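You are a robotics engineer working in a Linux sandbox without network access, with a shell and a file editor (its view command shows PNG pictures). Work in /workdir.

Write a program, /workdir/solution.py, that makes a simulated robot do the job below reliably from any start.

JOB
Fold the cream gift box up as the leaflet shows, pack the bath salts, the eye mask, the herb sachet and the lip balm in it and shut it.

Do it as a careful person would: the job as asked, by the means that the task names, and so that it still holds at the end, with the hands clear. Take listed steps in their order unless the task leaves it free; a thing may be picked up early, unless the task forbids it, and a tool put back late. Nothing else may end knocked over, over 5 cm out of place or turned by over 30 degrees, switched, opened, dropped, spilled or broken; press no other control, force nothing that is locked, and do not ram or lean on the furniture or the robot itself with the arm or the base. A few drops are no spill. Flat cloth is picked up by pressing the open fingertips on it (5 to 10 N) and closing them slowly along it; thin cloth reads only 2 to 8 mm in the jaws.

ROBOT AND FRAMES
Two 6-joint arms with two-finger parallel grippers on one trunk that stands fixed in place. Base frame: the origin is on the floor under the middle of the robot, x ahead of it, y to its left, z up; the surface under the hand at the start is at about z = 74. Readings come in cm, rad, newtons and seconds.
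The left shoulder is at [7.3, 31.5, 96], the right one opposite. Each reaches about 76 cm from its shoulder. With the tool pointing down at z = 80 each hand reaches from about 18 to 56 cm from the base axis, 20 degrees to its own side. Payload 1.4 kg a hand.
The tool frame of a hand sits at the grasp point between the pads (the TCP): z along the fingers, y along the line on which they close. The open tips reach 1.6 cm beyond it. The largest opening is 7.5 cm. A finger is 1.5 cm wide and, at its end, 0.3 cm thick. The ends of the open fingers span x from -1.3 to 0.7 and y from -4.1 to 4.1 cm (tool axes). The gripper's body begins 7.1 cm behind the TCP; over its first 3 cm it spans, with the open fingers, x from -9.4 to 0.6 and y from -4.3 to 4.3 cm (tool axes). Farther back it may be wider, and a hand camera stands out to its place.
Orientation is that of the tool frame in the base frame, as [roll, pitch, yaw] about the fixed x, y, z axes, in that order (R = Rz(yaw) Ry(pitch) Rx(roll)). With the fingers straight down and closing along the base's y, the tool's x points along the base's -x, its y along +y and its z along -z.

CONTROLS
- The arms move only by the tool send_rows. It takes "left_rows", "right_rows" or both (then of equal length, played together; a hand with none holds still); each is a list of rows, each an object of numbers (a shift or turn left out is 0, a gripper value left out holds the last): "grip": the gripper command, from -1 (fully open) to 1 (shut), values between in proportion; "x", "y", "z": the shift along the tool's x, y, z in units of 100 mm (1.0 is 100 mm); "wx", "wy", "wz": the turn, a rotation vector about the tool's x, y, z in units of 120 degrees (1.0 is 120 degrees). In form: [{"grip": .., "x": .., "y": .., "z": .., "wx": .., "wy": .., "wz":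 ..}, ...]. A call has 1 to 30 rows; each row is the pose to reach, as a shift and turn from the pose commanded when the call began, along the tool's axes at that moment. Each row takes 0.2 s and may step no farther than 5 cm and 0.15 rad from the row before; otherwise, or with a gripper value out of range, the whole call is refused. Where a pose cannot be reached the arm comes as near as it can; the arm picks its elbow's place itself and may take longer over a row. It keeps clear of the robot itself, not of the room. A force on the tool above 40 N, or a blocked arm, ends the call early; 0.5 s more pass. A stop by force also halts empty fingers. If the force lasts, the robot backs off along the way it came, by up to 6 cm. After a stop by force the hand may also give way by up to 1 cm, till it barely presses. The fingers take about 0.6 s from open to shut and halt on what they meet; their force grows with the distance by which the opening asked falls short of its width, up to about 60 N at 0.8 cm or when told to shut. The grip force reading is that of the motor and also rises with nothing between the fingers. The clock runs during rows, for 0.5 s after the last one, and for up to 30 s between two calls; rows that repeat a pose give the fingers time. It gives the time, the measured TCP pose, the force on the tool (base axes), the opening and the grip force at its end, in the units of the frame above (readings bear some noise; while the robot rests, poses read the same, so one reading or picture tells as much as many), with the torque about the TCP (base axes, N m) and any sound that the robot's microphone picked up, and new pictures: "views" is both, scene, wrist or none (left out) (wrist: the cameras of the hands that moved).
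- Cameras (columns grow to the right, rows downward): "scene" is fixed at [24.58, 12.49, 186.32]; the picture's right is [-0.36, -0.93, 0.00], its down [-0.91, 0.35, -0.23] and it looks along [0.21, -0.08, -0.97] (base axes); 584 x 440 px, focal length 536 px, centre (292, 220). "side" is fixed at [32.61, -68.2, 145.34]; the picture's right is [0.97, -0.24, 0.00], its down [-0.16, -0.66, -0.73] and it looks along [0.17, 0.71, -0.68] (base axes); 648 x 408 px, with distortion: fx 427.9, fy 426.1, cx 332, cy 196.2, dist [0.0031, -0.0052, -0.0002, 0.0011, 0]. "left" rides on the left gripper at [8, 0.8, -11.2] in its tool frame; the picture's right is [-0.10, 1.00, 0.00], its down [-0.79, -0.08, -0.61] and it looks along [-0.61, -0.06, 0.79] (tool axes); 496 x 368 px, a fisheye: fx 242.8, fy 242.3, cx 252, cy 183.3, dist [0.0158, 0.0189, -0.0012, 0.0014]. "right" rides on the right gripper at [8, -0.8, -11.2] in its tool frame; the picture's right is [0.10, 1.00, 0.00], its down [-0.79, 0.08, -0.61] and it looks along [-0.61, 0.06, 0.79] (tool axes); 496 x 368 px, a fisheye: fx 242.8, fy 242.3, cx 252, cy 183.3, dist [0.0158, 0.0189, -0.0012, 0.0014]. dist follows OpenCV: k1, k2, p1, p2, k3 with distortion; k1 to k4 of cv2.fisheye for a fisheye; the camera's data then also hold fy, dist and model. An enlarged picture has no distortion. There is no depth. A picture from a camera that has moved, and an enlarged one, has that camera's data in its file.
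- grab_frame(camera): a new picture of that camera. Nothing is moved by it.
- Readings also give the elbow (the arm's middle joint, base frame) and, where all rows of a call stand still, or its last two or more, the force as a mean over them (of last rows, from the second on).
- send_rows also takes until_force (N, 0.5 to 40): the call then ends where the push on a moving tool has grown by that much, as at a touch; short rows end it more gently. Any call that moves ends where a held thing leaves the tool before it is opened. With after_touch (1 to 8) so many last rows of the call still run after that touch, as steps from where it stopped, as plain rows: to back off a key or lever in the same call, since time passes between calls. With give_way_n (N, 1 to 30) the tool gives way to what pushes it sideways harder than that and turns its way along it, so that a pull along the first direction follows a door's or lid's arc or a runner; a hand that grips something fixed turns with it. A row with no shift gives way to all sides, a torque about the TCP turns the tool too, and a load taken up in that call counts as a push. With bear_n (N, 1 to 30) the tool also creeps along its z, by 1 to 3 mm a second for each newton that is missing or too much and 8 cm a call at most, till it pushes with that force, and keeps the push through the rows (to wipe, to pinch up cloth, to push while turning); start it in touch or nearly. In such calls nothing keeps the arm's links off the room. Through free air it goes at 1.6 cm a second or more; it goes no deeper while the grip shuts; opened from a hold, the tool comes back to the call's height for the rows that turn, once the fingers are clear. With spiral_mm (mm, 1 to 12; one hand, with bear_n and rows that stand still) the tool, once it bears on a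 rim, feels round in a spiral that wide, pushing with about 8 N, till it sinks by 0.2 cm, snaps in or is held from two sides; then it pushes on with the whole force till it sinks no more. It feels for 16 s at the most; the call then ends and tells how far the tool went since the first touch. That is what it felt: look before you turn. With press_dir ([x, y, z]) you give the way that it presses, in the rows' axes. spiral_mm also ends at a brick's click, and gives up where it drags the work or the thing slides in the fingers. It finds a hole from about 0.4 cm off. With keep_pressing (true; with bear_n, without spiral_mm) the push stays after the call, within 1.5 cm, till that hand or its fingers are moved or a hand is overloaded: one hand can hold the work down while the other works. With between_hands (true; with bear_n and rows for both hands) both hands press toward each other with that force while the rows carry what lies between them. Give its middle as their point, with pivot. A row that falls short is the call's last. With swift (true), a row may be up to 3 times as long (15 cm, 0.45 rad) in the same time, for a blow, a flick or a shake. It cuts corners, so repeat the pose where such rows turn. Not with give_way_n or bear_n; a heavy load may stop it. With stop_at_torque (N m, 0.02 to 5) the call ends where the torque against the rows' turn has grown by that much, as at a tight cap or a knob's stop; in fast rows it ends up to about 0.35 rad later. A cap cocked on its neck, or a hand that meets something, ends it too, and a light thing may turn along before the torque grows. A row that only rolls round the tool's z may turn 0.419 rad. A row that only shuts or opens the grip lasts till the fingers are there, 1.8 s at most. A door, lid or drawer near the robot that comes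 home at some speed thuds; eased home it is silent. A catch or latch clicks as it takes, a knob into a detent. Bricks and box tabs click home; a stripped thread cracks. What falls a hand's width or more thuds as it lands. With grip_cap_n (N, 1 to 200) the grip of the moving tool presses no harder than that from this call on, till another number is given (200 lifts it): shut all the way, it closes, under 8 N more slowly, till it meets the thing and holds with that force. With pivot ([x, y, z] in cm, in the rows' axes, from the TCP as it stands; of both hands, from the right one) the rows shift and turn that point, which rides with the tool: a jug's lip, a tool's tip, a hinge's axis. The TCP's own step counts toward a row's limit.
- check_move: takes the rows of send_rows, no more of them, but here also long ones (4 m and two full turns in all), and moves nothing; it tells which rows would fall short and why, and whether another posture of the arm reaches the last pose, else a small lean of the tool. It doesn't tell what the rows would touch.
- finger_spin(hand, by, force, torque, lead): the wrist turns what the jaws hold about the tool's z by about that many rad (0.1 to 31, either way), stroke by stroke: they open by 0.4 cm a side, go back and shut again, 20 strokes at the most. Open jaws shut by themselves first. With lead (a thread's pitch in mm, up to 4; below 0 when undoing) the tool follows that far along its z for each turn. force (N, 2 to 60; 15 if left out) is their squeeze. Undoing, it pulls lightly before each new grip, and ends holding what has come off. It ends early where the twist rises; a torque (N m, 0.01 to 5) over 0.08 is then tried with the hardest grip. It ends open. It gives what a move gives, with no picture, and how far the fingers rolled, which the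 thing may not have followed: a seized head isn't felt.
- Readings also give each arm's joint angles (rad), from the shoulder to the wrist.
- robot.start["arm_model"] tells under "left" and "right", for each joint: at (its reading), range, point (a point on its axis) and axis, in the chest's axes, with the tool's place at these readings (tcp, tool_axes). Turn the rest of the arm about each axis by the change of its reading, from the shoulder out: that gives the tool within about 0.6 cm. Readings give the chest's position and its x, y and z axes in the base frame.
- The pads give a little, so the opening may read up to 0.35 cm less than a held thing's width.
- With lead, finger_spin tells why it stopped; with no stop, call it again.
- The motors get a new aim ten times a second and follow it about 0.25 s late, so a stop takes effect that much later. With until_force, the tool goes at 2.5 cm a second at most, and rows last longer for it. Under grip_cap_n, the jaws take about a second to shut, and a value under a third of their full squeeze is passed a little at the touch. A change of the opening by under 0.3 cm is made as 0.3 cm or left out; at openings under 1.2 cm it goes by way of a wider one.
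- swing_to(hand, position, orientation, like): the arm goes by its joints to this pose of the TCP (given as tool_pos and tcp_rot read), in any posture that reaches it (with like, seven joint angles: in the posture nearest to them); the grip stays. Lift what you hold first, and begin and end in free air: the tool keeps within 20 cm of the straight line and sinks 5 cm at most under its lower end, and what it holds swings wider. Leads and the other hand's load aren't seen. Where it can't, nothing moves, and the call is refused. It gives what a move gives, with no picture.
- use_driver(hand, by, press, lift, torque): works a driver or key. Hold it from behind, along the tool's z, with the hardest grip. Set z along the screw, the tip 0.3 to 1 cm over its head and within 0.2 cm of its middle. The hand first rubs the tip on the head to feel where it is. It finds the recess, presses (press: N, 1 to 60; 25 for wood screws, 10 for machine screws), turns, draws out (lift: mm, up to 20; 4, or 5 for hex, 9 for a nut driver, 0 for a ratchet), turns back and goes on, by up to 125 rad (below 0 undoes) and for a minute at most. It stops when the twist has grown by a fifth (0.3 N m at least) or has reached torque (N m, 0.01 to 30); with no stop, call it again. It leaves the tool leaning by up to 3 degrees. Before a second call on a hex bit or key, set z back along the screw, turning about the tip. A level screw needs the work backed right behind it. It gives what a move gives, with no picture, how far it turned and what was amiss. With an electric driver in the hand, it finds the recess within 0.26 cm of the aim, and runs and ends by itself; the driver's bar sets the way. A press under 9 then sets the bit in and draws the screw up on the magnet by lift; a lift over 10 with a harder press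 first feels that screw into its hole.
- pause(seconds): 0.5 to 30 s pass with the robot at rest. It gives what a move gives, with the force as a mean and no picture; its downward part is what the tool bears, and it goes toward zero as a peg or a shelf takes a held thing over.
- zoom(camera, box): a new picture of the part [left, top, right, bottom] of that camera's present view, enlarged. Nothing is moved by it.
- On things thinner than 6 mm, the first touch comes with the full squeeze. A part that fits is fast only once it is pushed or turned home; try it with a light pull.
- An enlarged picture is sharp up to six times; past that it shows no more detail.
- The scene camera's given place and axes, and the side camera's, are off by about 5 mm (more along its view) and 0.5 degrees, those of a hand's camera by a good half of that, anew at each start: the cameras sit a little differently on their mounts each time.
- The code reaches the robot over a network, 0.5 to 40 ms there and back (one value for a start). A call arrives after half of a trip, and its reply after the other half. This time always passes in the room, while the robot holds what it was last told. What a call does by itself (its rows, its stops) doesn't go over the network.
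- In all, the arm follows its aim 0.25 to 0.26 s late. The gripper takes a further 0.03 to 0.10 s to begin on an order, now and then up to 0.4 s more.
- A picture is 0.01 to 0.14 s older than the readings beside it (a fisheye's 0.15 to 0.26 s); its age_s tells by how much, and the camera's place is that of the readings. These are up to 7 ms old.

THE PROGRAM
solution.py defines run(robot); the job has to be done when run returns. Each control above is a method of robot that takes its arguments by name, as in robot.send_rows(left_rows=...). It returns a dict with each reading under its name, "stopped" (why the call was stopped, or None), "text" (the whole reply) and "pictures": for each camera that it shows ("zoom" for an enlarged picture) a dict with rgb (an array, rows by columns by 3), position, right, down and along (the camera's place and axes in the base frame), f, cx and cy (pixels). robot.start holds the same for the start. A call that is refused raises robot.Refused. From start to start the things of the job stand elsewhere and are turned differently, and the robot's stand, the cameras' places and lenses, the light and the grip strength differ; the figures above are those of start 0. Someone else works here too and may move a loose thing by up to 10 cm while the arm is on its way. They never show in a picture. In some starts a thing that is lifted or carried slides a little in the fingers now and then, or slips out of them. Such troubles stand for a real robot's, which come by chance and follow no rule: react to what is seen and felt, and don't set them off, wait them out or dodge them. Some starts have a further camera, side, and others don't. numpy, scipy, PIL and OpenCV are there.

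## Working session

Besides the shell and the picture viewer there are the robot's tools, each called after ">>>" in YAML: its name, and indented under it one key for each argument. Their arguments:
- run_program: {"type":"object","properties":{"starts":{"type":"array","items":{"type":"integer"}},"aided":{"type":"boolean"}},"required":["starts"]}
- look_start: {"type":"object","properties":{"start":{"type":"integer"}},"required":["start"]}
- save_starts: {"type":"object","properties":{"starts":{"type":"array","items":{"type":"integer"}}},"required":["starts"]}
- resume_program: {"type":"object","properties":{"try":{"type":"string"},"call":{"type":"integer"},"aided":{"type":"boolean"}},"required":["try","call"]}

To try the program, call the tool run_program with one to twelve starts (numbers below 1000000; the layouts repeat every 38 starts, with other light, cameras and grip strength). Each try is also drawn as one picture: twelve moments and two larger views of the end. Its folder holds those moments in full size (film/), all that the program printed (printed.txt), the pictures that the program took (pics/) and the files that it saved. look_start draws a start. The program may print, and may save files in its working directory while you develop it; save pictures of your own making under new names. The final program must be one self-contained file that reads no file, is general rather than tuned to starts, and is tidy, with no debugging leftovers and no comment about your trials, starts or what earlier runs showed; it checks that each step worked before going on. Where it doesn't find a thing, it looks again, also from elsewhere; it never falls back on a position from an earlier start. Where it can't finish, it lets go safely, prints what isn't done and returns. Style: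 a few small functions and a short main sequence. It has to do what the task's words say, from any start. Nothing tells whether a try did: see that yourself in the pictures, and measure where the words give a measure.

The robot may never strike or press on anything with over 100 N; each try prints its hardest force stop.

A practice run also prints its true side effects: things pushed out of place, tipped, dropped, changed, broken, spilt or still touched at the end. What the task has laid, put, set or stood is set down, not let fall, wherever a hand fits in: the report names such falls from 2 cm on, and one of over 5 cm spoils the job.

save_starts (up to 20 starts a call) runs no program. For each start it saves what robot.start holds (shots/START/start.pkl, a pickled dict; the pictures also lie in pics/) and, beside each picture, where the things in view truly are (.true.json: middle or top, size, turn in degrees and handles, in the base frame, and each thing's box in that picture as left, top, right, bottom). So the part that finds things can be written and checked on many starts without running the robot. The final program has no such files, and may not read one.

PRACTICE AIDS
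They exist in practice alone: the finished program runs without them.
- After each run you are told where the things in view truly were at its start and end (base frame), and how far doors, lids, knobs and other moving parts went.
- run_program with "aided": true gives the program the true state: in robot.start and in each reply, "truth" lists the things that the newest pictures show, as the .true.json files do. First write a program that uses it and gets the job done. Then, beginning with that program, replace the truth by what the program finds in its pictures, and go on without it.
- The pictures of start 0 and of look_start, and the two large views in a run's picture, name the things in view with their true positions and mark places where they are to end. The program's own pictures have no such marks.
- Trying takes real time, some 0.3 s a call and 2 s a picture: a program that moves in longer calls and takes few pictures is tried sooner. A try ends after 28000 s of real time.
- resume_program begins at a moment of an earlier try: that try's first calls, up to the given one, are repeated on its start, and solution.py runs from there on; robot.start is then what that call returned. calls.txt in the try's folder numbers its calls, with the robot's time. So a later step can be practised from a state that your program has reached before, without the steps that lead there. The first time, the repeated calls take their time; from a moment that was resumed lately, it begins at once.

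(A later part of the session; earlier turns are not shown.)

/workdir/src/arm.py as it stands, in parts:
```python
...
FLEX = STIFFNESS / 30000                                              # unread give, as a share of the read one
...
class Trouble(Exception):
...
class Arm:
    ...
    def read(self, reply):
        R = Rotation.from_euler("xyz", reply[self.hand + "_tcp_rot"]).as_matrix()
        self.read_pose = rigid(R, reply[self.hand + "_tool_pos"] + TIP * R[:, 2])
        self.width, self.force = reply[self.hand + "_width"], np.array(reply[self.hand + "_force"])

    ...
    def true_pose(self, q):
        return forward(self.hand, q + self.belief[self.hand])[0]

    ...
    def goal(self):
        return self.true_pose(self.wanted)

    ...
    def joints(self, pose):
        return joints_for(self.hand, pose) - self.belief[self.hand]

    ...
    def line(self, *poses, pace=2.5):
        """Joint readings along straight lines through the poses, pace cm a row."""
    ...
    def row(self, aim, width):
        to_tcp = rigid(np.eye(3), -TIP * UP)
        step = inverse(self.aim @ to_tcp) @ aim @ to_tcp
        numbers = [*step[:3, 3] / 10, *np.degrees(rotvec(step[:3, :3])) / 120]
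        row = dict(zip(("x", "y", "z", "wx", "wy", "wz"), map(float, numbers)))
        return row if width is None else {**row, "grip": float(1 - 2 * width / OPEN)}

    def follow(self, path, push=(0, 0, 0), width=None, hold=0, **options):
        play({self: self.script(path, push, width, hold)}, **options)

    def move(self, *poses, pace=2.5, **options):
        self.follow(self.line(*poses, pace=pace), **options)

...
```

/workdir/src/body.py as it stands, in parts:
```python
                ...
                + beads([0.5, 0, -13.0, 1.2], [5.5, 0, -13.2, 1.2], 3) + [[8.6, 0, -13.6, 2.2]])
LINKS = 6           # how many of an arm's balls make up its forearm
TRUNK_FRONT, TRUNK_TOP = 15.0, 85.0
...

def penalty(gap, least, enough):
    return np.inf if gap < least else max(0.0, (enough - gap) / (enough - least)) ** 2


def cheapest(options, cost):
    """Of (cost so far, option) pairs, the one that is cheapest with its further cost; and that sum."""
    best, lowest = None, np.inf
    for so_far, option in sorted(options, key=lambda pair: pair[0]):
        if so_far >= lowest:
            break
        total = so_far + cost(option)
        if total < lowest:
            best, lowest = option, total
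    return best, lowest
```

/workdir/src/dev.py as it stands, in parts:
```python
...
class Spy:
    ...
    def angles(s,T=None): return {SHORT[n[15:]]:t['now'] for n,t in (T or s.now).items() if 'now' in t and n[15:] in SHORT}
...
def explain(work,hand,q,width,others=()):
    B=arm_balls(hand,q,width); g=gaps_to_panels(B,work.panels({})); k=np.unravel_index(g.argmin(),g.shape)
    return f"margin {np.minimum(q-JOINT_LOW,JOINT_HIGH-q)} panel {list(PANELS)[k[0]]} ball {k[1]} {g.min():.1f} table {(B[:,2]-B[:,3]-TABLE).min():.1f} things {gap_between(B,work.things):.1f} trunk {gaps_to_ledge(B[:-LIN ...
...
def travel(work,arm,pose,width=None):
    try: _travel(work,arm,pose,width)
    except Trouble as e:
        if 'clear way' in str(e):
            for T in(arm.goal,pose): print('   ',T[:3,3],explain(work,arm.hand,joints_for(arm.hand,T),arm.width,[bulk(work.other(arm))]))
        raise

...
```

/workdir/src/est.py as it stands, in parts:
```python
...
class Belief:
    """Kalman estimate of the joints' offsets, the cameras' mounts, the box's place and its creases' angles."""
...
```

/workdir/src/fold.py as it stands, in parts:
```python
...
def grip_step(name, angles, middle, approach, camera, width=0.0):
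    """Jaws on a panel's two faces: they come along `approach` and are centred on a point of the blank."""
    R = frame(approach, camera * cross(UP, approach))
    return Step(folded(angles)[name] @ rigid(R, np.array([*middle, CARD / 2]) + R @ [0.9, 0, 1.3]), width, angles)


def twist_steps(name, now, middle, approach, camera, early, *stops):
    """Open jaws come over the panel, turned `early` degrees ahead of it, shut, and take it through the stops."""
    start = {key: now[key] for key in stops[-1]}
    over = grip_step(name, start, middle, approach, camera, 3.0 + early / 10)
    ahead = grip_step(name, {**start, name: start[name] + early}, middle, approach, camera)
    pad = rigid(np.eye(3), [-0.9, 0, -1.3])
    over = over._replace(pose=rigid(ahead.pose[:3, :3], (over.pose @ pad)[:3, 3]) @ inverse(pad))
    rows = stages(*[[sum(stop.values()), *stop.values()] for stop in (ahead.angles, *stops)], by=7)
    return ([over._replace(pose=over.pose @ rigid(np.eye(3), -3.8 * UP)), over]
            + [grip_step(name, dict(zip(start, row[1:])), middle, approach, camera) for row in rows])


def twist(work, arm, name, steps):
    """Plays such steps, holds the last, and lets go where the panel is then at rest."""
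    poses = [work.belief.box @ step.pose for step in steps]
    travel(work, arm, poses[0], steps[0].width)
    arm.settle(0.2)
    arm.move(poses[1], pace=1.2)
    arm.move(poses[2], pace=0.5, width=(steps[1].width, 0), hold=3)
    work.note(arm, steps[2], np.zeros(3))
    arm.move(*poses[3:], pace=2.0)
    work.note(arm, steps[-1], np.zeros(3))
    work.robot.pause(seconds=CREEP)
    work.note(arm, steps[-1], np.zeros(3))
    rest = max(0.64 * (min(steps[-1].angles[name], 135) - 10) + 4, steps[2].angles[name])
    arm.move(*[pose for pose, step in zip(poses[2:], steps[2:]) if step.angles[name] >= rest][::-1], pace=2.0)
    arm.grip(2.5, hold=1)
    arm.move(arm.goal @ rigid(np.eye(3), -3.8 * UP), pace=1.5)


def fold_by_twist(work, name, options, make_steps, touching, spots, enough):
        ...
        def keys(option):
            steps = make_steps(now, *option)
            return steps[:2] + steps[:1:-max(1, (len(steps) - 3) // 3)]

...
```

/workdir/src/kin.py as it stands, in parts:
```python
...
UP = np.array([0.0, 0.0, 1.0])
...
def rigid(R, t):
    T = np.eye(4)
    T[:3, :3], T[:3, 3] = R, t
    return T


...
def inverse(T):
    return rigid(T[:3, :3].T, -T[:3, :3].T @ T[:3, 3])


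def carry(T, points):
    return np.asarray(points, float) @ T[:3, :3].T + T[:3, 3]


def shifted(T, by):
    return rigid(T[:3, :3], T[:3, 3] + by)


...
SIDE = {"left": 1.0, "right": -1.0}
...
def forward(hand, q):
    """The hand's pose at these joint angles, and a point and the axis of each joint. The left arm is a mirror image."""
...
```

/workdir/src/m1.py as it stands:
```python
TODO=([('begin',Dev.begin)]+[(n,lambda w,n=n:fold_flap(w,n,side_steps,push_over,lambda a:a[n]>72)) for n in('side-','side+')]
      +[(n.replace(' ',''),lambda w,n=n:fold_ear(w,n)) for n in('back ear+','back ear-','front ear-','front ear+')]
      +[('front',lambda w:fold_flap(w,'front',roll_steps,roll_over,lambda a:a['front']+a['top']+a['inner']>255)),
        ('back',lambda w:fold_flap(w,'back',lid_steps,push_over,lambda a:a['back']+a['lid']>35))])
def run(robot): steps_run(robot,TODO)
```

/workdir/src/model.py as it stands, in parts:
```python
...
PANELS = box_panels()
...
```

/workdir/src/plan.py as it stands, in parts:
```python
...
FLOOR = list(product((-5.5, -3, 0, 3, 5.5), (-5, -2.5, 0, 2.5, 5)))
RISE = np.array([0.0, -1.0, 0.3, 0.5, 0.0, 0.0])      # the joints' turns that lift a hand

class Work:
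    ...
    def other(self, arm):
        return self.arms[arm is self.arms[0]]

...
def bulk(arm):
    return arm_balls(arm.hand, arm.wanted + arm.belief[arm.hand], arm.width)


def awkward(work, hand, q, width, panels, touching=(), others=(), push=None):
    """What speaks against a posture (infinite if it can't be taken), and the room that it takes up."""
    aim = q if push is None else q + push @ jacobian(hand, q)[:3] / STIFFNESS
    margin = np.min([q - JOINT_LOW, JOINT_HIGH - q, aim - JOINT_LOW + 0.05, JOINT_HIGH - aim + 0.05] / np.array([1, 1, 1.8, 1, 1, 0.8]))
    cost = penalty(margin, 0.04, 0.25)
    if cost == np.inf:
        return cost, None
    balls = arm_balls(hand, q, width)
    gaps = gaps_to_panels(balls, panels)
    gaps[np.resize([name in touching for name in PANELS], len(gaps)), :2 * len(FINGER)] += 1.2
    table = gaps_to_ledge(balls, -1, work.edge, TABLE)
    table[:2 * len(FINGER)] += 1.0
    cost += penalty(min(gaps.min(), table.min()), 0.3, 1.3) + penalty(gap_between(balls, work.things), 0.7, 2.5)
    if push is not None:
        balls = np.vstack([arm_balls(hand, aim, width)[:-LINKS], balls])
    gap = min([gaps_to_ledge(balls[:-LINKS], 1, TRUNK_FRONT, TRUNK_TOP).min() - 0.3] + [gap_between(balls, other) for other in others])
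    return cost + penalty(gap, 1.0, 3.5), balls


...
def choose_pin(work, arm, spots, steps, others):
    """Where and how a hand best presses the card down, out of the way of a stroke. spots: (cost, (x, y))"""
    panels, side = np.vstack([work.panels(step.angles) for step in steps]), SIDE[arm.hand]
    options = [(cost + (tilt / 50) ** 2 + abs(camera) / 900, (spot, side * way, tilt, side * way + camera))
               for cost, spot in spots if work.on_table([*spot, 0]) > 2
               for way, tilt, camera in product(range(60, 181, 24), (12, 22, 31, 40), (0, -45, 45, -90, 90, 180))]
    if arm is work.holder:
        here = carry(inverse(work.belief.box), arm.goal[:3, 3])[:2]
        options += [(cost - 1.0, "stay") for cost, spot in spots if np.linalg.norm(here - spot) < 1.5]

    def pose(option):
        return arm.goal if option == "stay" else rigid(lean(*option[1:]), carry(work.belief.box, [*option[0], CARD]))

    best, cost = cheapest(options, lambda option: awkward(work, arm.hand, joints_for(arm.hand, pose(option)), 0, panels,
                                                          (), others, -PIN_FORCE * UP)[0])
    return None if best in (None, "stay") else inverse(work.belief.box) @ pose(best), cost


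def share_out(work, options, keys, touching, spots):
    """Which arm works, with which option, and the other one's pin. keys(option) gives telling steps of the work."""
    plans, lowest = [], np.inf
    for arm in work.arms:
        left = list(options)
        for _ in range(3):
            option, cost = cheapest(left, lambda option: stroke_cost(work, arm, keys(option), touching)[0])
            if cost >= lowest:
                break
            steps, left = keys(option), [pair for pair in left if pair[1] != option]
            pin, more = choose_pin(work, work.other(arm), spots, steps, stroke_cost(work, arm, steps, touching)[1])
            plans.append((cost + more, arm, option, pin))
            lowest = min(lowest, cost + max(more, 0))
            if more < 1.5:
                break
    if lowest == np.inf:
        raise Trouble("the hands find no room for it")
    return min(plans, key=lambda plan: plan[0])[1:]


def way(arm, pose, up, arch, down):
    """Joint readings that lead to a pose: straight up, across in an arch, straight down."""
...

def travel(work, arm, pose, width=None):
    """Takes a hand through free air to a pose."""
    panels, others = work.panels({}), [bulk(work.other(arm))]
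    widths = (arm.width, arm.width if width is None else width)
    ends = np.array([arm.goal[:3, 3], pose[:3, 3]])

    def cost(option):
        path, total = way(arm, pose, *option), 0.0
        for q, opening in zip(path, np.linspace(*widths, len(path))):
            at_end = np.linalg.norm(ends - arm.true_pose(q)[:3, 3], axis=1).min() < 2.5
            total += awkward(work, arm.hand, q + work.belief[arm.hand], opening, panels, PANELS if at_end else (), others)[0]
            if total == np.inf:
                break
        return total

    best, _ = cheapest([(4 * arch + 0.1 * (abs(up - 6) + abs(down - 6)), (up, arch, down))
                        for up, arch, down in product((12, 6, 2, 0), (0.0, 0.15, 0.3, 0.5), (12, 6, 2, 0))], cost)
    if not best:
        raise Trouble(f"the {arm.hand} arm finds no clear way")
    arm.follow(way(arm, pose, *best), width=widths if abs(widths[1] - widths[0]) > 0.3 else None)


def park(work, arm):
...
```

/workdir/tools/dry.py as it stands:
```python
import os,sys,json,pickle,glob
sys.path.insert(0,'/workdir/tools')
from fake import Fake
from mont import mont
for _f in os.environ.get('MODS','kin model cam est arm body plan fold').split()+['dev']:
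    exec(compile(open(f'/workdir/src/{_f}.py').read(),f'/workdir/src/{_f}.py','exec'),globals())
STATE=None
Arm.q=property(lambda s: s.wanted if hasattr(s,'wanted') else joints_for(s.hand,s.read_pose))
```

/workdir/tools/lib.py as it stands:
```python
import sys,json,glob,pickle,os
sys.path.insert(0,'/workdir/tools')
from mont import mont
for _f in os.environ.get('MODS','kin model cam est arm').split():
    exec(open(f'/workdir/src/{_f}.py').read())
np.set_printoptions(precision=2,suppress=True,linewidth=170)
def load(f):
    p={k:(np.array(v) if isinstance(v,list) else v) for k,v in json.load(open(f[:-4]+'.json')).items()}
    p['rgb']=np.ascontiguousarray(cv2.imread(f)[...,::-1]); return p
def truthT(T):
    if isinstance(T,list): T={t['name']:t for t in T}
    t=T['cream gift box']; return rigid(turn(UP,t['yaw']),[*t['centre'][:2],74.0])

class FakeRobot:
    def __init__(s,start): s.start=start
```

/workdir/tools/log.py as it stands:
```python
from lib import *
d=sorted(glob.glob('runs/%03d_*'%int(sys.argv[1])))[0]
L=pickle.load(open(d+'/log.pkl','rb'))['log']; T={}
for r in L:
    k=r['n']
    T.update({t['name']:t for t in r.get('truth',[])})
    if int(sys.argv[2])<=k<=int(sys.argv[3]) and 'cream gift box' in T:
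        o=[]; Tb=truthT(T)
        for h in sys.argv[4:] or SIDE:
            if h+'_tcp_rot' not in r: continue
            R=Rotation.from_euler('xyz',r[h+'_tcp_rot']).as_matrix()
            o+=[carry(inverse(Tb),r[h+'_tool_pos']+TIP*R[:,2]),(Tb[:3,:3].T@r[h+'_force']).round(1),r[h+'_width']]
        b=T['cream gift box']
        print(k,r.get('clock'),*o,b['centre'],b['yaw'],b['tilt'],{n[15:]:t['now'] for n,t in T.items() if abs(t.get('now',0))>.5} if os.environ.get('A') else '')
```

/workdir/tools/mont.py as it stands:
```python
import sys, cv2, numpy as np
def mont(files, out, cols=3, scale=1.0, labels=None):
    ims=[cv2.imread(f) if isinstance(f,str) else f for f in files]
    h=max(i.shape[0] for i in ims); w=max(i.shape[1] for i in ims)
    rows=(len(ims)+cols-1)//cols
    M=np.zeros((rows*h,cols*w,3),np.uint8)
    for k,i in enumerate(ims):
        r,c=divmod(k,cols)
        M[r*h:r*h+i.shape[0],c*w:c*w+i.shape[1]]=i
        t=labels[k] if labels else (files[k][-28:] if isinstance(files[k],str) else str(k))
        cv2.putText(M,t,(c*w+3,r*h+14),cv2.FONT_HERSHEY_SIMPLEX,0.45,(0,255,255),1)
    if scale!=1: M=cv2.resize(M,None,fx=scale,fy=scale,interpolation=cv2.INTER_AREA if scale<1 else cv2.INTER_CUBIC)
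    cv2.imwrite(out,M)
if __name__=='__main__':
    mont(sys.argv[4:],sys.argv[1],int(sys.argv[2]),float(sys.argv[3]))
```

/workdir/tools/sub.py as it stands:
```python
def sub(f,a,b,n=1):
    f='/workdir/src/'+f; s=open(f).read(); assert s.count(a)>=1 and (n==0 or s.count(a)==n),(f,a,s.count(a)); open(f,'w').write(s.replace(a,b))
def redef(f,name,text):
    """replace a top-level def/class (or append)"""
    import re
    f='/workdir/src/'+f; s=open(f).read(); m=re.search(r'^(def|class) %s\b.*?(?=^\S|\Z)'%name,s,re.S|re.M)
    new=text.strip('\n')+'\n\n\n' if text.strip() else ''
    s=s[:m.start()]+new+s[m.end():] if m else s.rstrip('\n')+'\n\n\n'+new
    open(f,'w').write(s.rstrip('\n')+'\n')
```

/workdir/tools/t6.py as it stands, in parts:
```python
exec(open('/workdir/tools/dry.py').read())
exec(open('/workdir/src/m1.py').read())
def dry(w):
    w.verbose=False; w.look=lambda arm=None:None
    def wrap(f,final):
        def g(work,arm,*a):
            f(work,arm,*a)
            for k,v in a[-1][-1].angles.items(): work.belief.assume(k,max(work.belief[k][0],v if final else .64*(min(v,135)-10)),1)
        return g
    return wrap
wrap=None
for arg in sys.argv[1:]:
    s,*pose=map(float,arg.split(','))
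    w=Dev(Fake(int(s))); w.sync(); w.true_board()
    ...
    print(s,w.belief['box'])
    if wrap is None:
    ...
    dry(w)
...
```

```bash
cd /workdir && python3 - <<'EOF'
import sys; sys.path.insert(0,'tools')
from sub import *
redef('body.py','penalty','''
def penalty(gap, least, enough):
    """Nothing with room enough, 1 at the least gap, and soon more than UNFIT below that."""
    short = max(0.0, (enough - gap) / (enough - least))
    return short ** 2 + 100 * max(0.0, short - 1)
''')
sub('body.py','LINKS = 6 ','UNFIT = 12.0\nLINKS = 6 ')
sub('plan.py','''    cost = penalty(margin, 0.04, 0.25)
    if cost == np.inf:
        return cost, None
''','''    if margin < 0.01:
        return np.inf, None
    cost = penalty(margin, 0.04, 0.25)
''')
sub('plan.py','''        if cost == np.inf:
            return cost, None
        total, room''','''        if cost > UNFIT:
            return np.inf, None
        total, room''')
sub('plan.py','''    if lowest == np.inf:
        raise Trouble("the hands''','''    if lowest > UNFIT:
        raise Trouble("the hands''')
redef('plan.py','travel','''
def travel(work, arm, pose, width=None):
    """Takes a hand through free air to a pose."""
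    panels, others = work.panels({}), [bulk(work.other(arm))]
    widths = (arm.width, arm.width if width is None else width)
    ends = np.array([arm.goal[:3, 3], pose[:3, 3]])

    def cost(option):
        path, costs = way(arm, pose, *option), []
        for q, opening in zip(path, np.linspace(*widths, len(path))):
            at_end = np.linalg.norm(ends - arm.true_pose(q)[:3, 3], axis=1).min() < 2.5
            costs.append(awkward(work, arm.hand, q + work.belief[arm.hand], opening, panels, PANELS if at_end else (), others)[0])
            if costs[-1] == np.inf:
                return np.inf
        return sum(costs) if max(costs) < max(costs[0], costs[-1]) + UNFIT else np.inf

    best, _ = cheapest([(4 * arch + 0.1 * (abs(up - 6) + abs(down - 6)), (up, arch, down))
                        for up, arch, down in product((12, 6, 2, 0), (0.0, 0.15, 0.3, 0.5), (12, 6, 2, 0))], cost)
    if not best:
        raise Trouble(f"the {arm.hand} arm finds no clear way")
    arm.follow(way(arm, pose, *best), width=widths if abs(widths[1] - widths[0]) > 0.3 else None)
''')
sub('fold.py','''    return ([over._replace(pose=over.pose @ rigid(np.eye(3), -3.8 * UP)), over]
            + [grip_step(name, dict(zip(start, row[1:])), middle, approach, camera) for row in rows])''',
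'''    return [drawn_back(over), over] + [grip_step(name, dict(zip(start, row[1:])), middle, approach, camera) for row in rows]''')
sub('fold.py','def twist_steps(','''def drawn_back(step):
    return step._replace(pose=step.pose @ rigid(np.eye(3), -3.8 * UP), width=max(step.width, 2.5))


def way_back(name, steps):
    """The steps from the last back to where the panel will rest."""
    rest = 0.64 * (min(steps[-1].angles[name], 135) - 10) + 4
    return [step for step in steps[:1:-1] if step.angles[name] >= rest]


def twist_steps(''')
sub('fold.py','''    rest = max(0.64 * (min(steps[-1].angles[name], 135) - 10) + 4, steps[2].angles[name])
    arm.move(*[pose for pose, step in zip(poses[2:], steps[2:]) if step.angles[name] >= rest][::-1], pace=2.0)
''','''    arm.move(*[work.belief.box @ step.pose for step in way_back(name, steps)], pace=2.0)
''')
sub('fold.py','return steps[:2] + steps[:1:-max(1, (len(steps) - 3) // 3)]','return steps[:2] + steps[:1:-max(1, (len(steps) - 3) // 3)] + [drawn_back(way_back(name, steps)[-1])]')
EOF
python3 tools/t6.py 2 2>&1 | tail -20 && python3 tools/mk.py m1.py front
```

```text
2.0 [ 36.   -15.1   74.    -2.86]
side-  plan right (0, -1, 0) pin [ 0. -5.] [ 0.39 -0.33  0.86] [-0.6 -0.8 -0. ] 3.4s
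side+  plan right (-4, 1, 0) pin [ 0. -5.] [-0.15 -0.14  0.98] [ 0.7 -0.7  0. ] 6.7s
backear+  plan right (1, 0, 0, 145) pin [ -4.  -15.5] [-0.15 -0.14  0.98] [-0.7 -0.7 -0.2] 0.5s
backear-  plan right (1, 0, 0, 145) pin stay 0.5s
frontear-  plan right (-1, 0, 0, 145) pin [4. 4.] [ 0.23 -0.46  0.86] [-0.4 -0.9 -0.4] 1.4s
frontear+  plan right (-1, 15, 0, 145) pin [ -4.  -15.5] [-0.14 -0.35  0.93] [ 0.9 -0.4 -0. ] 1.3s
    [38.17 -6.14 80.22] margin [2.43 1.23 0.96 0.49 1.52 1.65] panel front ear- ball 2 2.3 table 7.3 things 11.6 trunk 15.8 other [np.float64(3.1)]
    [ 25. -43.  94.] margin [2.16 1.44 1.04 0.31 1.54 0.93] panel side+ ball 49 18.3 table 21.2 things 50.0 trunk 13.4 other [np.float64(10.6)]
frontear+ the right arm finds no clear way
114 233.70000000000007
```

```bash
cd /workdir && python3 - <<'EOF'
import sys; sys.path.insert(0,'tools')
from sub import *
sub('dev.py','''            for T in(arm.goal,pose): print(''','''            for o in((0,0,0),(6,.15,6)):
                for q in way(arm,pose,*o)[:24:3]: print('   ',o,arm.true_pose(q)[:3,3],explain(work,arm.hand,q,arm.width,[bulk(work.other(arm))]))
            for T in(arm.goal,pose): print(''')
EOF
python3 tools/t6.py 2 2>&1 | tail -20
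```

```text
backear-  plan right (1, 0, 0, 145) pin stay 0.5s
frontear-  plan right (-1, 0, 0, 145) pin [4. 4.] [ 0.23 -0.46  0.86] [-0.4 -0.9 -0.4] 1.5s
frontear+  plan right (-1, 15, 0, 145) pin [ -4.  -15.5] [-0.14 -0.35  0.93] [ 0.9 -0.4 -0. ] 1.3s
    (0, 0, 0) [38.17 -6.14 80.22] margin [2.43 1.23 0.96 0.49 1.52 1.65] panel front ear- ball 2 2.3 table 7.3 things 11.6 trunk 15.8 other [np.float64(3.1)]
    (0, 0, 0) [ 39.73 -16.3   84.81] margin [2.65 1.43 1.11 0.45 1.52 1.98] panel back ear- ball 17 8.0 table 11.9 things 20.7 trunk 19.7 other [np.float64(-0.6)]
    (0, 0, 0) [ 38.38 -25.95  88.58] margin [2.74 1.63 1.26 0.41 1.53 1.81] panel back ear- ball 2 11.3 table 15.7 things 30.2 trunk 21.3 other [np.float64(4.4)]
    (0, 0, 0) [ 34.58 -34.15  91.42] margin [2.52 1.77 1.29 0.37 1.53 1.48] panel back ear+ ball 2 15.5 table 18.6 things 38.9 trunk 19.9 other [np.float64(7.2)]
    (0, 0, 0) [ 29.12 -40.26  93.3 ] margin [2.3  1.57 1.14 0.34 1.53 1.15] panel side+ ball 50 17.5 table 20.5 things 46.2 trunk 16.0 other [np.float64(9.4)]
    (6, 0.15, 6) [38.17 -6.14 81.72] margin [2.43 1.25 0.94 0.44 1.52 1.65] panel front ear- ball 2 3.6 table 8.8 things 12.8 trunk 16.6 other [np.float64(2.4)]
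    (6, 0.15, 6) [38.17 -6.14 86.22] margin [2.43 1.29 0.83 0.29 1.52 1.65] panel front ear- ball 2 8.2 table 13.3 things 16.1 trunk 19.5 other [np.float64(0.8)]
    (6, 0.15, 6) [ 38.36 -15.6   92.68] margin [2.62 1.54 0.97 0.21 1.52 1.94] panel side+ ball 52 15.4 table 19.8 things 26.7 trunk 24.2 other [np.float64(3.2)]
    (6, 0.15, 6) [ 36.16 -24.23  97.11] margin [2.79 1.75 1.09 0.14 1.53 1.89] panel side+ ball 51 15.7 table 24.3 things 35.6 trunk 24.2 other [np.float64(3.7)]
    (6, 0.15, 6) [ 32.91 -31.35  99.46] margin [2.6  1.67 1.21 0.09 1.53 1.6 ] panel back ear+ ball 50 16.4 table 26.7 things 42.6 trunk 23.0 other [np.float64(6.8)]
    (6, 0.15, 6) [ 29.53 -37.06 100.24] margin [2.41 1.55 1.3  0.07 1.53 1.32] panel side+ ball 50 17.1 table 27.4 things 47.8 trunk 21.2 other [np.float64(10.8)]
    (6, 0.15, 6) [ 26.17 -41.68 100.13] margin [2.22 1.47 1.31 0.07 1.53 1.03] panel side+ ball 50 17.9 table 27.3 things 51.9 trunk 19.1 other [np.float64(12.9)]
    (6, 0.15, 6) [ 25. -43.  96.] margin [2.16 1.44 1.12 0.23 1.54 0.93] panel side+ ball 49 18.3 table 23.2 things 51.0 trunk 15.0 other [np.float64(11.4)]
    [38.17 -6.14 80.22] margin [2.43 1.23 0.96 0.49 1.52 1.65] panel front ear- ball 2 2.3 table 7.3 things 11.6 trunk 15.8 other [np.float64(3.1)]
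    [ 25. -43.  94.] margin [2.16 1.44 1.04 0.31 1.54 0.93] panel side+ ball 49 18.3 table 21.2 things 50.0 trunk 13.4 other [np.float64(10.6)]
frontear+ the right arm finds no clear way
114 233.70000000000007
```

```bash
cd /workdir && python3 - <<'EOF'
import sys; sys.path.insert(0,'tools')
from sub import *
sub('plan.py','''RISE = np.array([0.0, -1.0, 0.3, 0.5, 0.0, 0.0])      # the joints' turns that lift a hand''',
'''DETOURS = np.array([[0, -1, 0.3, 0.5, 0, 0], [0, 1, -1.6, 0.6, 0, 0], [0, 0, 0, 0, 0, 3]])    # joints' turns: up, outward, round''')
redef('plan.py','way','''
def way(arm, pose, up, down, *detour):
    """Joint readings that lead to a pose: straight up, across with a detour, straight down."""
    first, bulge = arm.line(shifted(arm.goal, up * UP), pace=2.0), detour @ DETOURS
    last = [arm.joints(shifted(pose, h * UP)) for h in np.linspace(down, 0, down // 2 + 1)]
    turns = np.abs(last[0] - first[-1]) + 2 * np.abs(bulge)
    part = np.linspace(0, 1, int((turns / [0.075, 0.075, 0.1, 0.1, 0.12, 0.13]).max()) + 2)[1:-1, None]
    return first + list(first[-1] + part * (last[0] - first[-1]) + np.sin(np.pi * part) * bulge) + last
''')
redef('plan.py','travel','''
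def travel(work, arm, pose, width=None):
    """Takes a hand through free air to a pose."""
    panels, others = work.panels({}), [bulk(work.other(arm))]
    widths = (arm.width, arm.width if width is None else width)
    ends = np.array([arm.goal[:3, 3], pose[:3, 3]])

    def cost_at(q, opening):
        at_end = np.linalg.norm(ends - arm.true_pose(q)[:3, 3], axis=1).min() < 2.5
        return awkward(work, arm.hand, q + work.belief[arm.hand], opening, panels, PANELS if at_end else (), others)[0]

    def cost(option, budget):
        path, highest = way(arm, pose, *option), 0.0
        for k in sorted(range(len(path)), key=lambda k: k % 4):
            highest = max(highest, cost_at(path[k], np.interp(k, (0, len(path)), widths)) - anyway)
            if highest >= min(budget, UNFIT):
                return np.inf
        return highest

    anyway = min(max(map(cost_at, (arm.wanted, arm.joints(pose)), widths)), 1000)
    options = product((12, 6, 2, 0), (12, 6, 2, 0), (0, 0.15, 0.3, 0.5), (0, 0.25, -0.25), (0, 0.3, -0.3))
    best, _ = cheapest([(0.03 * np.abs(np.subtract(option[:2], 6)).sum() + 1.5 * np.abs(option[2:]).sum(), option) for option in options], cost)
    if not best:
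        raise Trouble(f"the {arm.hand} arm finds no clear way")
    arm.follow(way(arm, pose, *best), width=widths if abs(widths[1] - widths[0]) > 0.3 else None)
''')
sub('body.py','''    """Of (cost so far, option) pairs, the one that is cheapest with its further cost; and that sum."""''','''    """Of (cost so far, option) pairs, the one that is cheapest with its further cost(option, budget); and that sum."""''')
sub('body.py','cost(option)\n','cost(option, lowest - so_far)\n')
sub('plan.py','lambda option: awkward','lambda option, _: awkward')
sub('plan.py','lambda option: stroke_cost','lambda option, _: stroke_cost')
sub('dev.py','''            for o in((0,0,0),(6,.15,6)):
                for q in way(arm,pose,*o)[:24:3]: print('   ',o,arm.true_pose(q)[:3,3],explain(work,arm.hand,q,arm.width,[bulk(work.other(arm))]))
''','')
EOF
time python3 tools/t6.py 2 2>&1 | tail -20 && python3 tools/mk.py m1.py front
```

```text
2.0 [ 36.   -15.1   74.    -2.86]
side-  plan right (0, -1, 0) pin [ 0. -5.] [ 0.39 -0.33  0.86] [-0.6 -0.8 -0. ] 3.0s
side+  plan right (-4, 1, 0) pin [ 0. -5.] [-0.15 -0.14  0.98] [ 0.7 -0.7  0. ] 6.2s
backear+  plan right (1, 0, 0, 145) pin [ -4.  -15.5] [-0.15 -0.14  0.98] [-0.7 -0.7 -0.2] 0.5s
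backear-  plan right (1, 0, 0, 145) pin stay 0.4s
frontear-  plan right (-1, 0, 0, 145) pin [4. 4.] [ 0.23 -0.46  0.86] [-0.4 -0.9 -0.4] 1.4s
frontear+  plan right (-1, 15, 0, 145) pin [ -4.  -15.5] [-0.14 -0.35  0.93] [ 0.9 -0.4 -0. ] 1.2s
front  plan left (0, -1, -12) pin [3.  2.5] [0.21 0.31 0.93] [ 0.8 -0.6 -0. ] 4.2s
backback the hands find no room for it
170 339.1000000000001
real	0m18.906s
user	0m19.043s
sys	0m0.052s
```

>>> run_program:
  starts: [2]
  aided: true

```text
start 2: the program ran to its end; ended at 195 s after 116 calls; force stops 1, the hardest at 40 N; side effects: gift box is still touched; gift box right side is still touched; picture: runs/037_start2/film.png
truly, at the start (base frame, cm): cream gift box middle [36.0, -15.1, 74.1], turned -164.0 degrees; bath salts middle [57.3, 29.4, 76.2], turned 161.0 degrees; cream gift box inside top [36.0, -15.3, 74.3], turned -164.0 degrees; eye mask middle [54.1, 22.5, 76.1], turned 156.0 degrees; herb sachet middle [48.6, 8.4, 76.1], turned 155.0 degrees; lip balm middle [51.7, 15.3, 76.2], turned 162.0 degrees; cream gift box right front ear middle [22.4, -8.1, 74.1], turned to -0.0 degrees (shut 90.0, open 0.0); cream gift box front wall middle [33.1, -5.1, 74.1], turned to -0.0 degrees (shut 90.0, open 0.0); cream gift box wall top middle [32.3, -2.5, 74.1], turned to -0.0 degrees (shut 90.0, open 0.0); cream gift box inner wall middle [31.6, 0.2, 74.1], turned to 0.0 degrees (shut 90.0, open 0.0); cream gift box right side middle [25.3, -18.2, 74.1], turned to 0.0 degrees (shut 90.0, open 0.0); cream gift box left front ear middle [43.7, -1.9, 74.1], turned to -0.0 degrees (shut 90.0, open 0.0); cream gift box left side middle [46.7, -12.0, 74.1], turned to 0.0 degrees (shut 90.0,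 open 0.0); cream gift box right back ear middle [28.2, -28.1, 74.1], turned to 0.0 degrees (shut 90.0, open 0.0); cream gift box back wall middle [38.8, -25.1, 74.1], turned to -0.0 degrees (shut 90.0, open 0.0); cream gift box left back ear middle [49.5, -21.9, 74.1], turned to 0.0 degrees (shut 90.0, open 0.0)
truly, at the end (base frame, cm): cream gift box middle [36.3, -15.0, 74.1], turned -163.0 degrees; bath salts middle [57.3, 29.4, 76.2], turned 161.0 degrees; cream gift box inside top [36.3, -15.2, 74.3], turned -163.0 degrees; eye mask middle [54.1, 22.5, 76.1], turned 156.0 degrees; herb sachet middle [48.6, 8.4, 76.1], turned 155.0 degrees; lip balm middle [51.7, 15.3, 76.2], turned 162.0 degrees; cream gift box right side middle [25.7, -18.3, 74.2], turned to 0.2 degrees (shut 90.0, open 0.0); cream gift box right back ear middle [28.7, -28.1, 74.2], turned to 0.0 degrees (shut 90.0, open 0.0); cream gift box front wall middle [33.2, -5.1, 74.2], turned to 0.1 degrees (shut 90.0, open 0.0); cream gift box wall top middle [32.4, -2.4, 74.2], turned to -0.0 degrees (shut 90.0, open 0.0); cream gift box right front ear middle [22.6, -8.3, 74.2], turned to 0.0 degrees (shut 90.0, open 0.0); cream gift box left side middle [45.0, -12.3, 76.6], turned to 79.2 degrees (shut 90.0, open 0.0); cream gift box inner wall middle [31.6, 0.2, 74.2], turned to -0.0 degrees (shut 90.0, open 0.0); cream gift box back wall middle [39.4, -24.9, 74.2], turned to 0.0 degrees (shut 90.0, open 0.0); cream gift box left front ear middle [41.9, -2.3, 76.5], turned to -1.2 degrees (shut 90.0, open 0.0); cream gift box right lid wing middle [32.7, -37.6, 74.2], turned to 0.0 degrees (shut 90.0, open 0.0)
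truly, parts that move: cream gift box right front ear turns from 90 (shut) to 0 (open) degrees: -0 at the start, -0 to -0 on the way, 0 at the end; cream gift box front wall turns from 90 (shut) to 0 (open) degrees: -0 at the start, -0 to 0.1 on the way, 0.1 at the end; cream gift box wall top turns from 90 (shut) to 0 (open) degrees: -0 at the start, -0 to -0 on the way, -0 at the end; cream gift box inner wall turns from 90 (shut) to 0 (open) degrees: 0 at the start, 0 to 0 on the way, -0 at the end; cream gift box right side turns from 90 (shut) to 0 (open) degrees: 0 at the start, 0 to 10.1 on the way, 0.2 at the end; cream gift box left front ear turns from 90 (shut) to 0 (open) degrees: -0 at the start, -4.4 to -0 on the way, -1.2 at the end; cream gift box left side turns from 90 (shut) to 0 (open) degrees: 0 at the start, 0 to 136.7 on the way, 79.2 at the end; cream gift box right back ear turns from 90 (shut) to 0 (open) degrees: 0 at the start, 0 to 0 on the way, 0 at the end
.78  -0.16   0.39] lack [0.01 0.   0.76] F [ 0.  -8.4  1.7]
   58 33>23 [-13.46  -0.17   1.1 ] lack [0.13 0.01 0.99] F [ 0.4 -7.7  5. ]
   59 33>28 [-13.24  -0.17   1.5 ] lack [-0.09  0.01  0.59] F [ 0.9 -7.7  8.3]
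   60 45>47 [-12.39  -0.2    2.97] lack [-0.31  0.05 -0.04] F [ 1.2 -7.  10.6]
   61 58>58 [-11.83  -0.17   3.57] lack [-0.1   0.01 -0.07] F [ 1.1 -5.  10.3]
   62 70>73 [-10.68  -0.16   4.21] lack [-0.34  0.01 -0.32] F [ 1.1 -3.  10.5]
   63 80>93 [-9.02 -0.16  4.26] lack [-1.24  0.   -0.32] F [ 0.9 -1.5  9.8]
   64 80>95 [-8.51 -0.17  3.94] lack [-1.75  0.02 -0.  ] F [ 0.4 -1.5  6.8]
   65 90>87 [-9.24 -0.2   3.79] lack [-0.23  0.04  0.06] F [-0.3 -0.   3.3]
   66 107>96 [-8.73 -0.2   3.94] lack [ 0.6   0.04 -0.24] F [-0.3 -0.1  3.8]
   67 123>111 [-7.91 -0.28  3.29] lack [0.73 0.13 0.02] F [-0.2  0.2  5.4]
   68 140>135 [-6.79 -0.3   2.54] lack [0.4  0.14 0.12] F [0.3 2.  6.7]
   69 140>136 [-6.98 -0.29  2.71] lack [ 0.59  0.13 -0.06] F [0.7 3.5 8.4]
== side- call 74 t=120 real 147 box [36.1, -15.2, 74.1] -164.0 0 fE-=-1 s-=79 bE-=-1
  plan right (-4, 1, 0) pin [ 3.  -2.5] [-0.27 -0.26  0.93] [ 0.7 -0.7  0. ] 8.7s
   88 0>0 [15.68  3.89 -0.43] lack [-1.98  0.11 -0.04] F [-1.9 -0.4 -0.5]
   89 8>10 [14.26  3.98  0.81] lack [ 1.4  -0.09 -0.58] F [  0.  -11.    1.1]
   90 15>1 [10.92  4.35  0.75] lack [ 4.62 -0.47  0.12] F [  2.7 -10.8 -10. ]
   91 15>1 [14.21  3.89  0.17] lack [ 1.33 -0.    0.7 ] F [  3.7  -6.  -13.3]
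   92 23>1 [11.02  4.08  1.03] lack [ 4.33 -0.2   0.47] F [  2.8 -11.   -9. ]
   93 23>1 [14.54  3.8   0.61] lack [0.8  0.08 0.9 ] F [  3.6  -6.7 -12.9]
   94 23>1 [11.36  4.14  0.59] lack [ 3.99 -0.26  0.92] F [  2.4 -11.   -7.9]
   102 1>1 [15.87  3.55 -0.53] lack [-2.17  0.45  0.15] F [-2.2 -0.2 -0.6]
   103 8>10 [14.26  3.73  0.79] lack [ 1.58 -0.17 -0.68] F [  0. -11.   1.]
   104 8>0 [11.64  4.01  0.8 ] lack [ 4.2  -0.46 -0.68] F [  3.   -9.4 -11.3]
   105 16>-0 [13.28  3.71  0.22] lack [ 2.45 -0.16  0.52] F [  3.7  -4.8 -13.7]
   106 23>0 [13.9   3.43  0.47] lack [1.64 0.12 0.89] F [  3.5  -8.4 -11.9]
   107 23>0 [12.14  3.64  0.53] lack [ 3.4  -0.08  0.83] F [  2.8 -10.9  -9.9]
   115 0>0 [15.86  3.58 -0.33] lack [-2.16  0.42  0.04] F [-2.2 -0.2 -0.3]
TROUBLE a move was stopped: stopped in row 1 (left hand): the force on the tool passed its limit at 40 N (the readings are from after the stop); the commanded pose is now the measured one
== trouble call 116 t=196 real 251 box [36.3, -15.0, 74.1] -163.0 0 fE-=-1 s-=79 bE-=-1
```

```bash
cd /workdir && head -40 runs/037_start2/printed.txt | cut -c1-150; python3 tools/log.py 37 84 90 | cut -c1-170; python3 tools/log.py 37 113 116 | cut -c1-170
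```

```text
skip 0
left [-15.   3.  11.   5. -11.  95.] [ 0.04 -0.07 -0.3 ]
right [  7.  29. -28.  34.  34. -23.] [0.14 0.08 0.05]
== begin call 20 t=42 real 26 box [36.0, -15.1, 74.1] -164.0 0 
  plan right (0, -1, 0) pin [ 0. -5.] [ 0.39 -0.33  0.86] [-0.6 -0.8 -0. ] 3.0s
   31 0>-0 [-14.19   0.11   0.35] lack [ 0.49 -0.11 -0.79] F [0.5 0.  0.3]
   32 8>0 [-14.08   0.3    0.1 ] lack [-0.09 -0.19  0.91] F [  0.  -11.    1.1]
   33 8>4 [-13.85   0.27   0.21] lack [-0.32 -0.15  0.8 ] F [  0.3 -11.    4.2]
   34 15>14 [-13.74   0.14   1.18] lack [-0.32 -0.02  0.48] F [  0.6 -11.    7.4]
   35 23>2 [-7.85 -0.2   0.  ] lack [-6.01  0.31  2.28] F [  0.9 -11.    9.4]
   36 23>2 [-7.72 -0.15  0.03] lack [-6.14  0.26  2.26] F [  1.1 -11.    8.4]
   44 2>2 [-14.33  -0.14   0.33] lack [ 0.63  0.14 -0.84] F [0.6 0.3 0.2]
   45 9>2 [-14.15  -0.08   0.06] lack [-0.14 -0.06  0.88] F [  0. -11.   1.]
   46 16>10 [-14.04  -0.12   0.81] lack [-0.14 -0.02  0.73] F [  0.5 -11.    4.8]
   47 23>19 [-13.88  -0.11   1.58] lack [-0.12 -0.03  0.54] F [  1. -11.   8.]
   48 23>23 [-13.62  -0.09   1.81] lack [-0.37 -0.05  0.32] F [  1.3 -10.9  10.2]
   56 8>8 [-13.99  -0.16   0.13] lack [ 0.15  0.16 -0.69] F [0.1 0.2 0.1]
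   57 20>13 [-13.78  -0.16   0.39] lack [0.01 0.   0.76] F [ 0.  -8.4  1.7]
   58 33>23 [-13.46  -0.17   1.1 ] lack [0.13 0.01 0.99] F [ 0.4 -7.7  5. ]
   59 33>28 [-13.24  -0.17   1.5 ] lack [-0.09  0.01  0.59] F [ 0.9 -7.7  8.3]
   60 45>47 [-12.39  -0.2    2.97] lack [-0.31  0.05 -0.04] F [ 1.2 -7.  10.6]
   61 58>58 [-11.83  -0.17   3.57] lack [-0.1   0.01 -0.07] F [ 1.1 -5.  10.3]
   62 70>73 [-10.68  -0.16   4.21] lack [-0.34  0.01 -0.32] F [ 1.1 -3.  10.5]
   63 80>93 [-9.02 -0.16  4.26] lack [-1.24  0.   -0.32] F [ 0.9 -1.5  9.8]
   64 80>95 [-8.51 -0.17  3.94] lack [-1.75  0.02 -0.  ] F [ 0.4 -1.5  6.8]
   65 90>87 [-9.24 -0.2   3.79] lack [-0.23  0.04  0.06] F [-0.3 -0.   3.3]
   66 107>96 [-8.73 -0.2   3.94] lack [ 0.6   0.04 -0.24] F [-0.3 -0.1  3.8]
   67 123>111 [-7.91 -0.28  3.29] lack [0.73 0.13 0.02] F [-0.2  0.2  5.4]
   68 140>135 [-6.79 -0.3   2.54] lack [0.4  0.14 0.12] F [0.3 2.  6.7]
   69 140>136 [-6.98 -0.29  2.71] lack [ 0.59  0.13 -0.06] F [0.7 3.5 8.4]
== side- call 74 t=120 real 147 box [36.1, -15.2, 74.1] -164.0 0 fE-=-1 s-=79 bE-=-1
  plan right (-4, 1, 0) pin [ 3.  -2.5] [-0.27 -0.26  0.93] [ 0.7 -0.7  0. ] 8.7s
   88 0>0 [15.68  3.89 -0.43] lack [-1.98  0.11 -0.04] F [-1.9 -0.4 -0.5]
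   89 8>10 [14.26  3.98  0.81] lack [ 1.4  -0.09 -0.58] F [  0.  -11.    1.1]
   90 15>1 [10.92  4.35  0.75] lack [ 4.62 -0.47  0.12] F [  2.7 -10.8 -10. ]
   91 15>1 [14.21  3.89  0.17] lack [ 1.33 -0.    0.7 ] F [  3.7  -6.  -13.3]
   92 23>1 [11.02  4.08  1.03] lack [ 4.33 -0.2   0.47] F [  2.8 -11.   -9. ]
   93 23>1 [14.54  3.8   0.61] lack [0.8  0.08 0.9 ] F [  3.6  -6.7 -12.9]
   94 23>1 [11.36  4.14  0.59] lack [ 3.99 -0.26  0.92] F [  2.4 -11.   -7.9]
   102 1>1 [15.87  3.55 -0.53] lack [-2.17  0.45  0.15] F [-2.2 -0.2 -0.6]
84 None [36.1, -15.2, 74.1] -164.0 0 
85 154.1 [ 3.69 -2.62 -0.21] [-4.  -1.2 26.9] 0.0 [14.59  3.62  0.95] [1.  0.  3.2] 0.0 [36.1, -15.2, 74.1] -164.0 0 
86 155.5 [ 3.69 -2.62 -0.21] [-4.8 -1.4 26.4] 0.0 [14.78  3.64 -0.2 ] [1.  0.9 2.3] 0.0 [36.1, -15.2, 74.1] -164.0 0 
87 156.8 [ 3.7  -2.61 -0.22] [-3.8 -1.5 27.1] 0.0 [14.35  3.62 -0.28] [5.5 2.6 2.2] 0.0 [36.1, -15.2, 74.1] -164.0 0 
88 158.2 [ 3.69 -2.62 -0.22] [-5.1 -1.4 27.2] 0.0 [13.97  3.59  0.04] [ 9.7  0.3 -5. ] 0.0 [36.1, -15.2, 74.1] -164.0 0 
89 160.0 [ 3.76 -2.55 -0.22] [-4.7 -1.1 27.6] 0.0 [13.16  3.71  1.21] [ 3.   0.9 -5.4] 0.0 [36.2, -15.1, 74.1] -164.0 0 
90 161.1 [ 3.77 -2.55 -0.22] [-5.6 -2.2 26.6] 0.0 [10.75  3.96  1.06] [0.8 0.9 1.2] 0.0 [36.2, -15.1, 74.1] -164.0 0 
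113 192.2 [ 3.72 -2.61 -0.22] [-4.6 -0.9 26.4] 0.0 [14.7   3.45 -0.04] [ 0.  -0.6  1.7] 0.0 [36.2, -15.1, 74.1] -163.0 0 
114 193.5 [ 3.72 -2.61 -0.22] [-4.5 -0.3 26.9] 0.0 [14.41  3.32 -0.03] [6.6 0.2 0.3] 0.0 [36.2, -15.1, 74.1] -163.0 0 
115 194.8 [ 3.72 -2.61 -0.22] [-4.4 -0.6 26.6] 0.0 [14.12  3.32  0.16] [ 8.7 -2.4 -6.5] 0.0 [36.2, -15.1, 74.1] -163.0 0 
116 195.5 [ 3.95 -1.91  0.45] [-2.7  7.5  0.6] 0.0 [14.18  3.48  0.22] [ 0.4  0.4 -1.1] 0.0 [36.3, -15.0, 74.1] -163.0 0 
```

View /workdir/runs/037_start2/film.png

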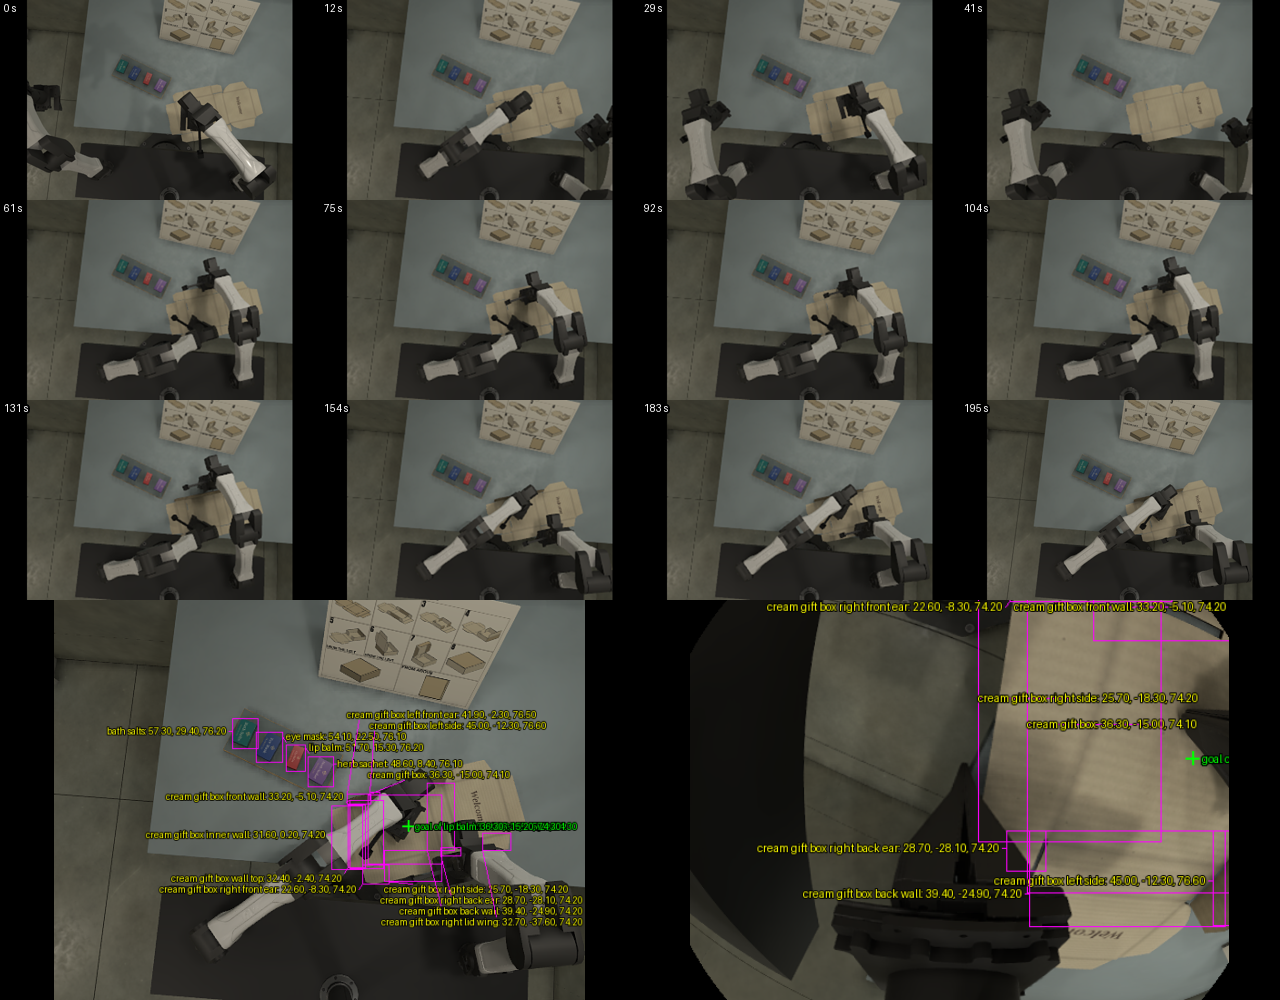

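```bash
cd /workdir && cat > tools/t9.py <<'EOF'
exec(open('/workdir/tools/dry.py').read())
d=pickle.load(open(glob.glob('/workdir/runs/%03d_*'%int(sys.argv[1]))[0]+'/log.pkl','rb'))
b=Belief(); m=list(d['marks'].values())[-1]; b.x=m['x']; Bi=inverse(b.box)
for n,h,q0,q,aim,wanted,lead,push,F in d['joints']:
    if int(sys.argv[2])<=n<=int(sys.argv[3]):
        P=lambda q: carry(Bi,forward(h,q)[0][:3,3])
        print(n,h,'raw',P(q),'off',P(q+b[h]),'flex',P(q-FLEX*(aim-q-lead)+b[h]),'goal',P(wanted+b[h]),'q',q,'d',((aim-q)*1000).round())
for h in SIDE: print(h,np.sqrt(np.diag(m['P']))[b.index[h]]*1000)
EOF
python3 tools/t9.py 37 85 89; python3 tools/t9.py 37 28 31
```

```text
85 right raw [14.77  3.43  0.95] off [15.13  3.89  0.74] flex [15.21  3.88  0.71] goal [14.89  3.81  0.92] q [0.15 0.18 2.65 0.36 1.56 1.47] d [ 4.  8.  7. -7.  2.  8.]
86 right raw [14.97  3.45 -0.2 ] off [15.34  3.91 -0.44] flex [15.44  3.89 -0.47] goal [14.79  3.81 -0.18] q [0.15 0.24 2.66 0.31 1.56 1.47] d [  4.   8.   6. -11.   6.   8.]
87 right raw [14.53  3.43 -0.28] off [14.91  3.89 -0.53] flex [15.4   3.83 -0.61] goal [13.89  3.83 -0.47] q [0.15 0.27 2.62 0.34 1.56 1.48] d [  4.  -0. -35. -84.  -7.  18.]
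88 right raw [14.16  3.41  0.04] off [14.53  3.86 -0.2 ] flex [15.87  3.68 -0.43] goal [13.89  3.83 -0.47] q [0.16 0.27 2.6  0.37 1.56 1.5 ] d [   0.  -30.  -69. -227.  -25.   38.]
89 right raw [13.23  3.48  1.21] off [13.58  3.92  0.97] flex [14.45  3.8   0.81] goal [15.84  3.68  0.23] q [0.16 0.2  2.6  0.39 1.55 1.5 ] d [  -1.  -36.  -29. -145.  -18.   37.]
left [ 3.3   8.49 13.39  9.91  6.44  8.17]
right [3.97 6.02 8.56 8.2  4.24 6.78]
28 right raw [-14.92  -0.08   1.72] off [-14.4    0.22   0.85] flex [-14.32   0.21   0.83] goal [-14.51   0.2    0.92] q [0.31 0.89 1.41 0.72 1.54 1.63] d [ 4. 18.  0. -3.  5.  8.]
29 right raw [-14.51   0.04   0.33] off [-13.96   0.34  -0.53] flex [-13.99   0.33  -0.44] goal [-14.41   0.2   -0.18] q [0.31 0.91 1.42 0.71 1.55 1.63] d [  4.  22.  10. -13.   6.   4.]
30 right raw [-14.02  -0.     0.42] off [-13.51   0.3   -0.45] flex [-13.82   0.32  -0.08] goal [-13.51   0.18  -0.44] q [0.31 0.87 1.49 0.65 1.55 1.63] d [ 7.  7. 17. 49.  0. -8.]
31 right raw [-13.5   -0.11   0.24] off [-12.99   0.2   -0.62] flex [-14.     0.3    0.35] goal [-13.51   0.18  -0.44] q [0.31 0.87 1.51 0.64 1.55 1.62] d [ 14.  40.  45. 163.  -5. -35.]
left [ 3.3   8.49 13.39  9.91  6.44  8.17]
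right [3.97 6.02 8.56 8.2  4.24 6.78]
```

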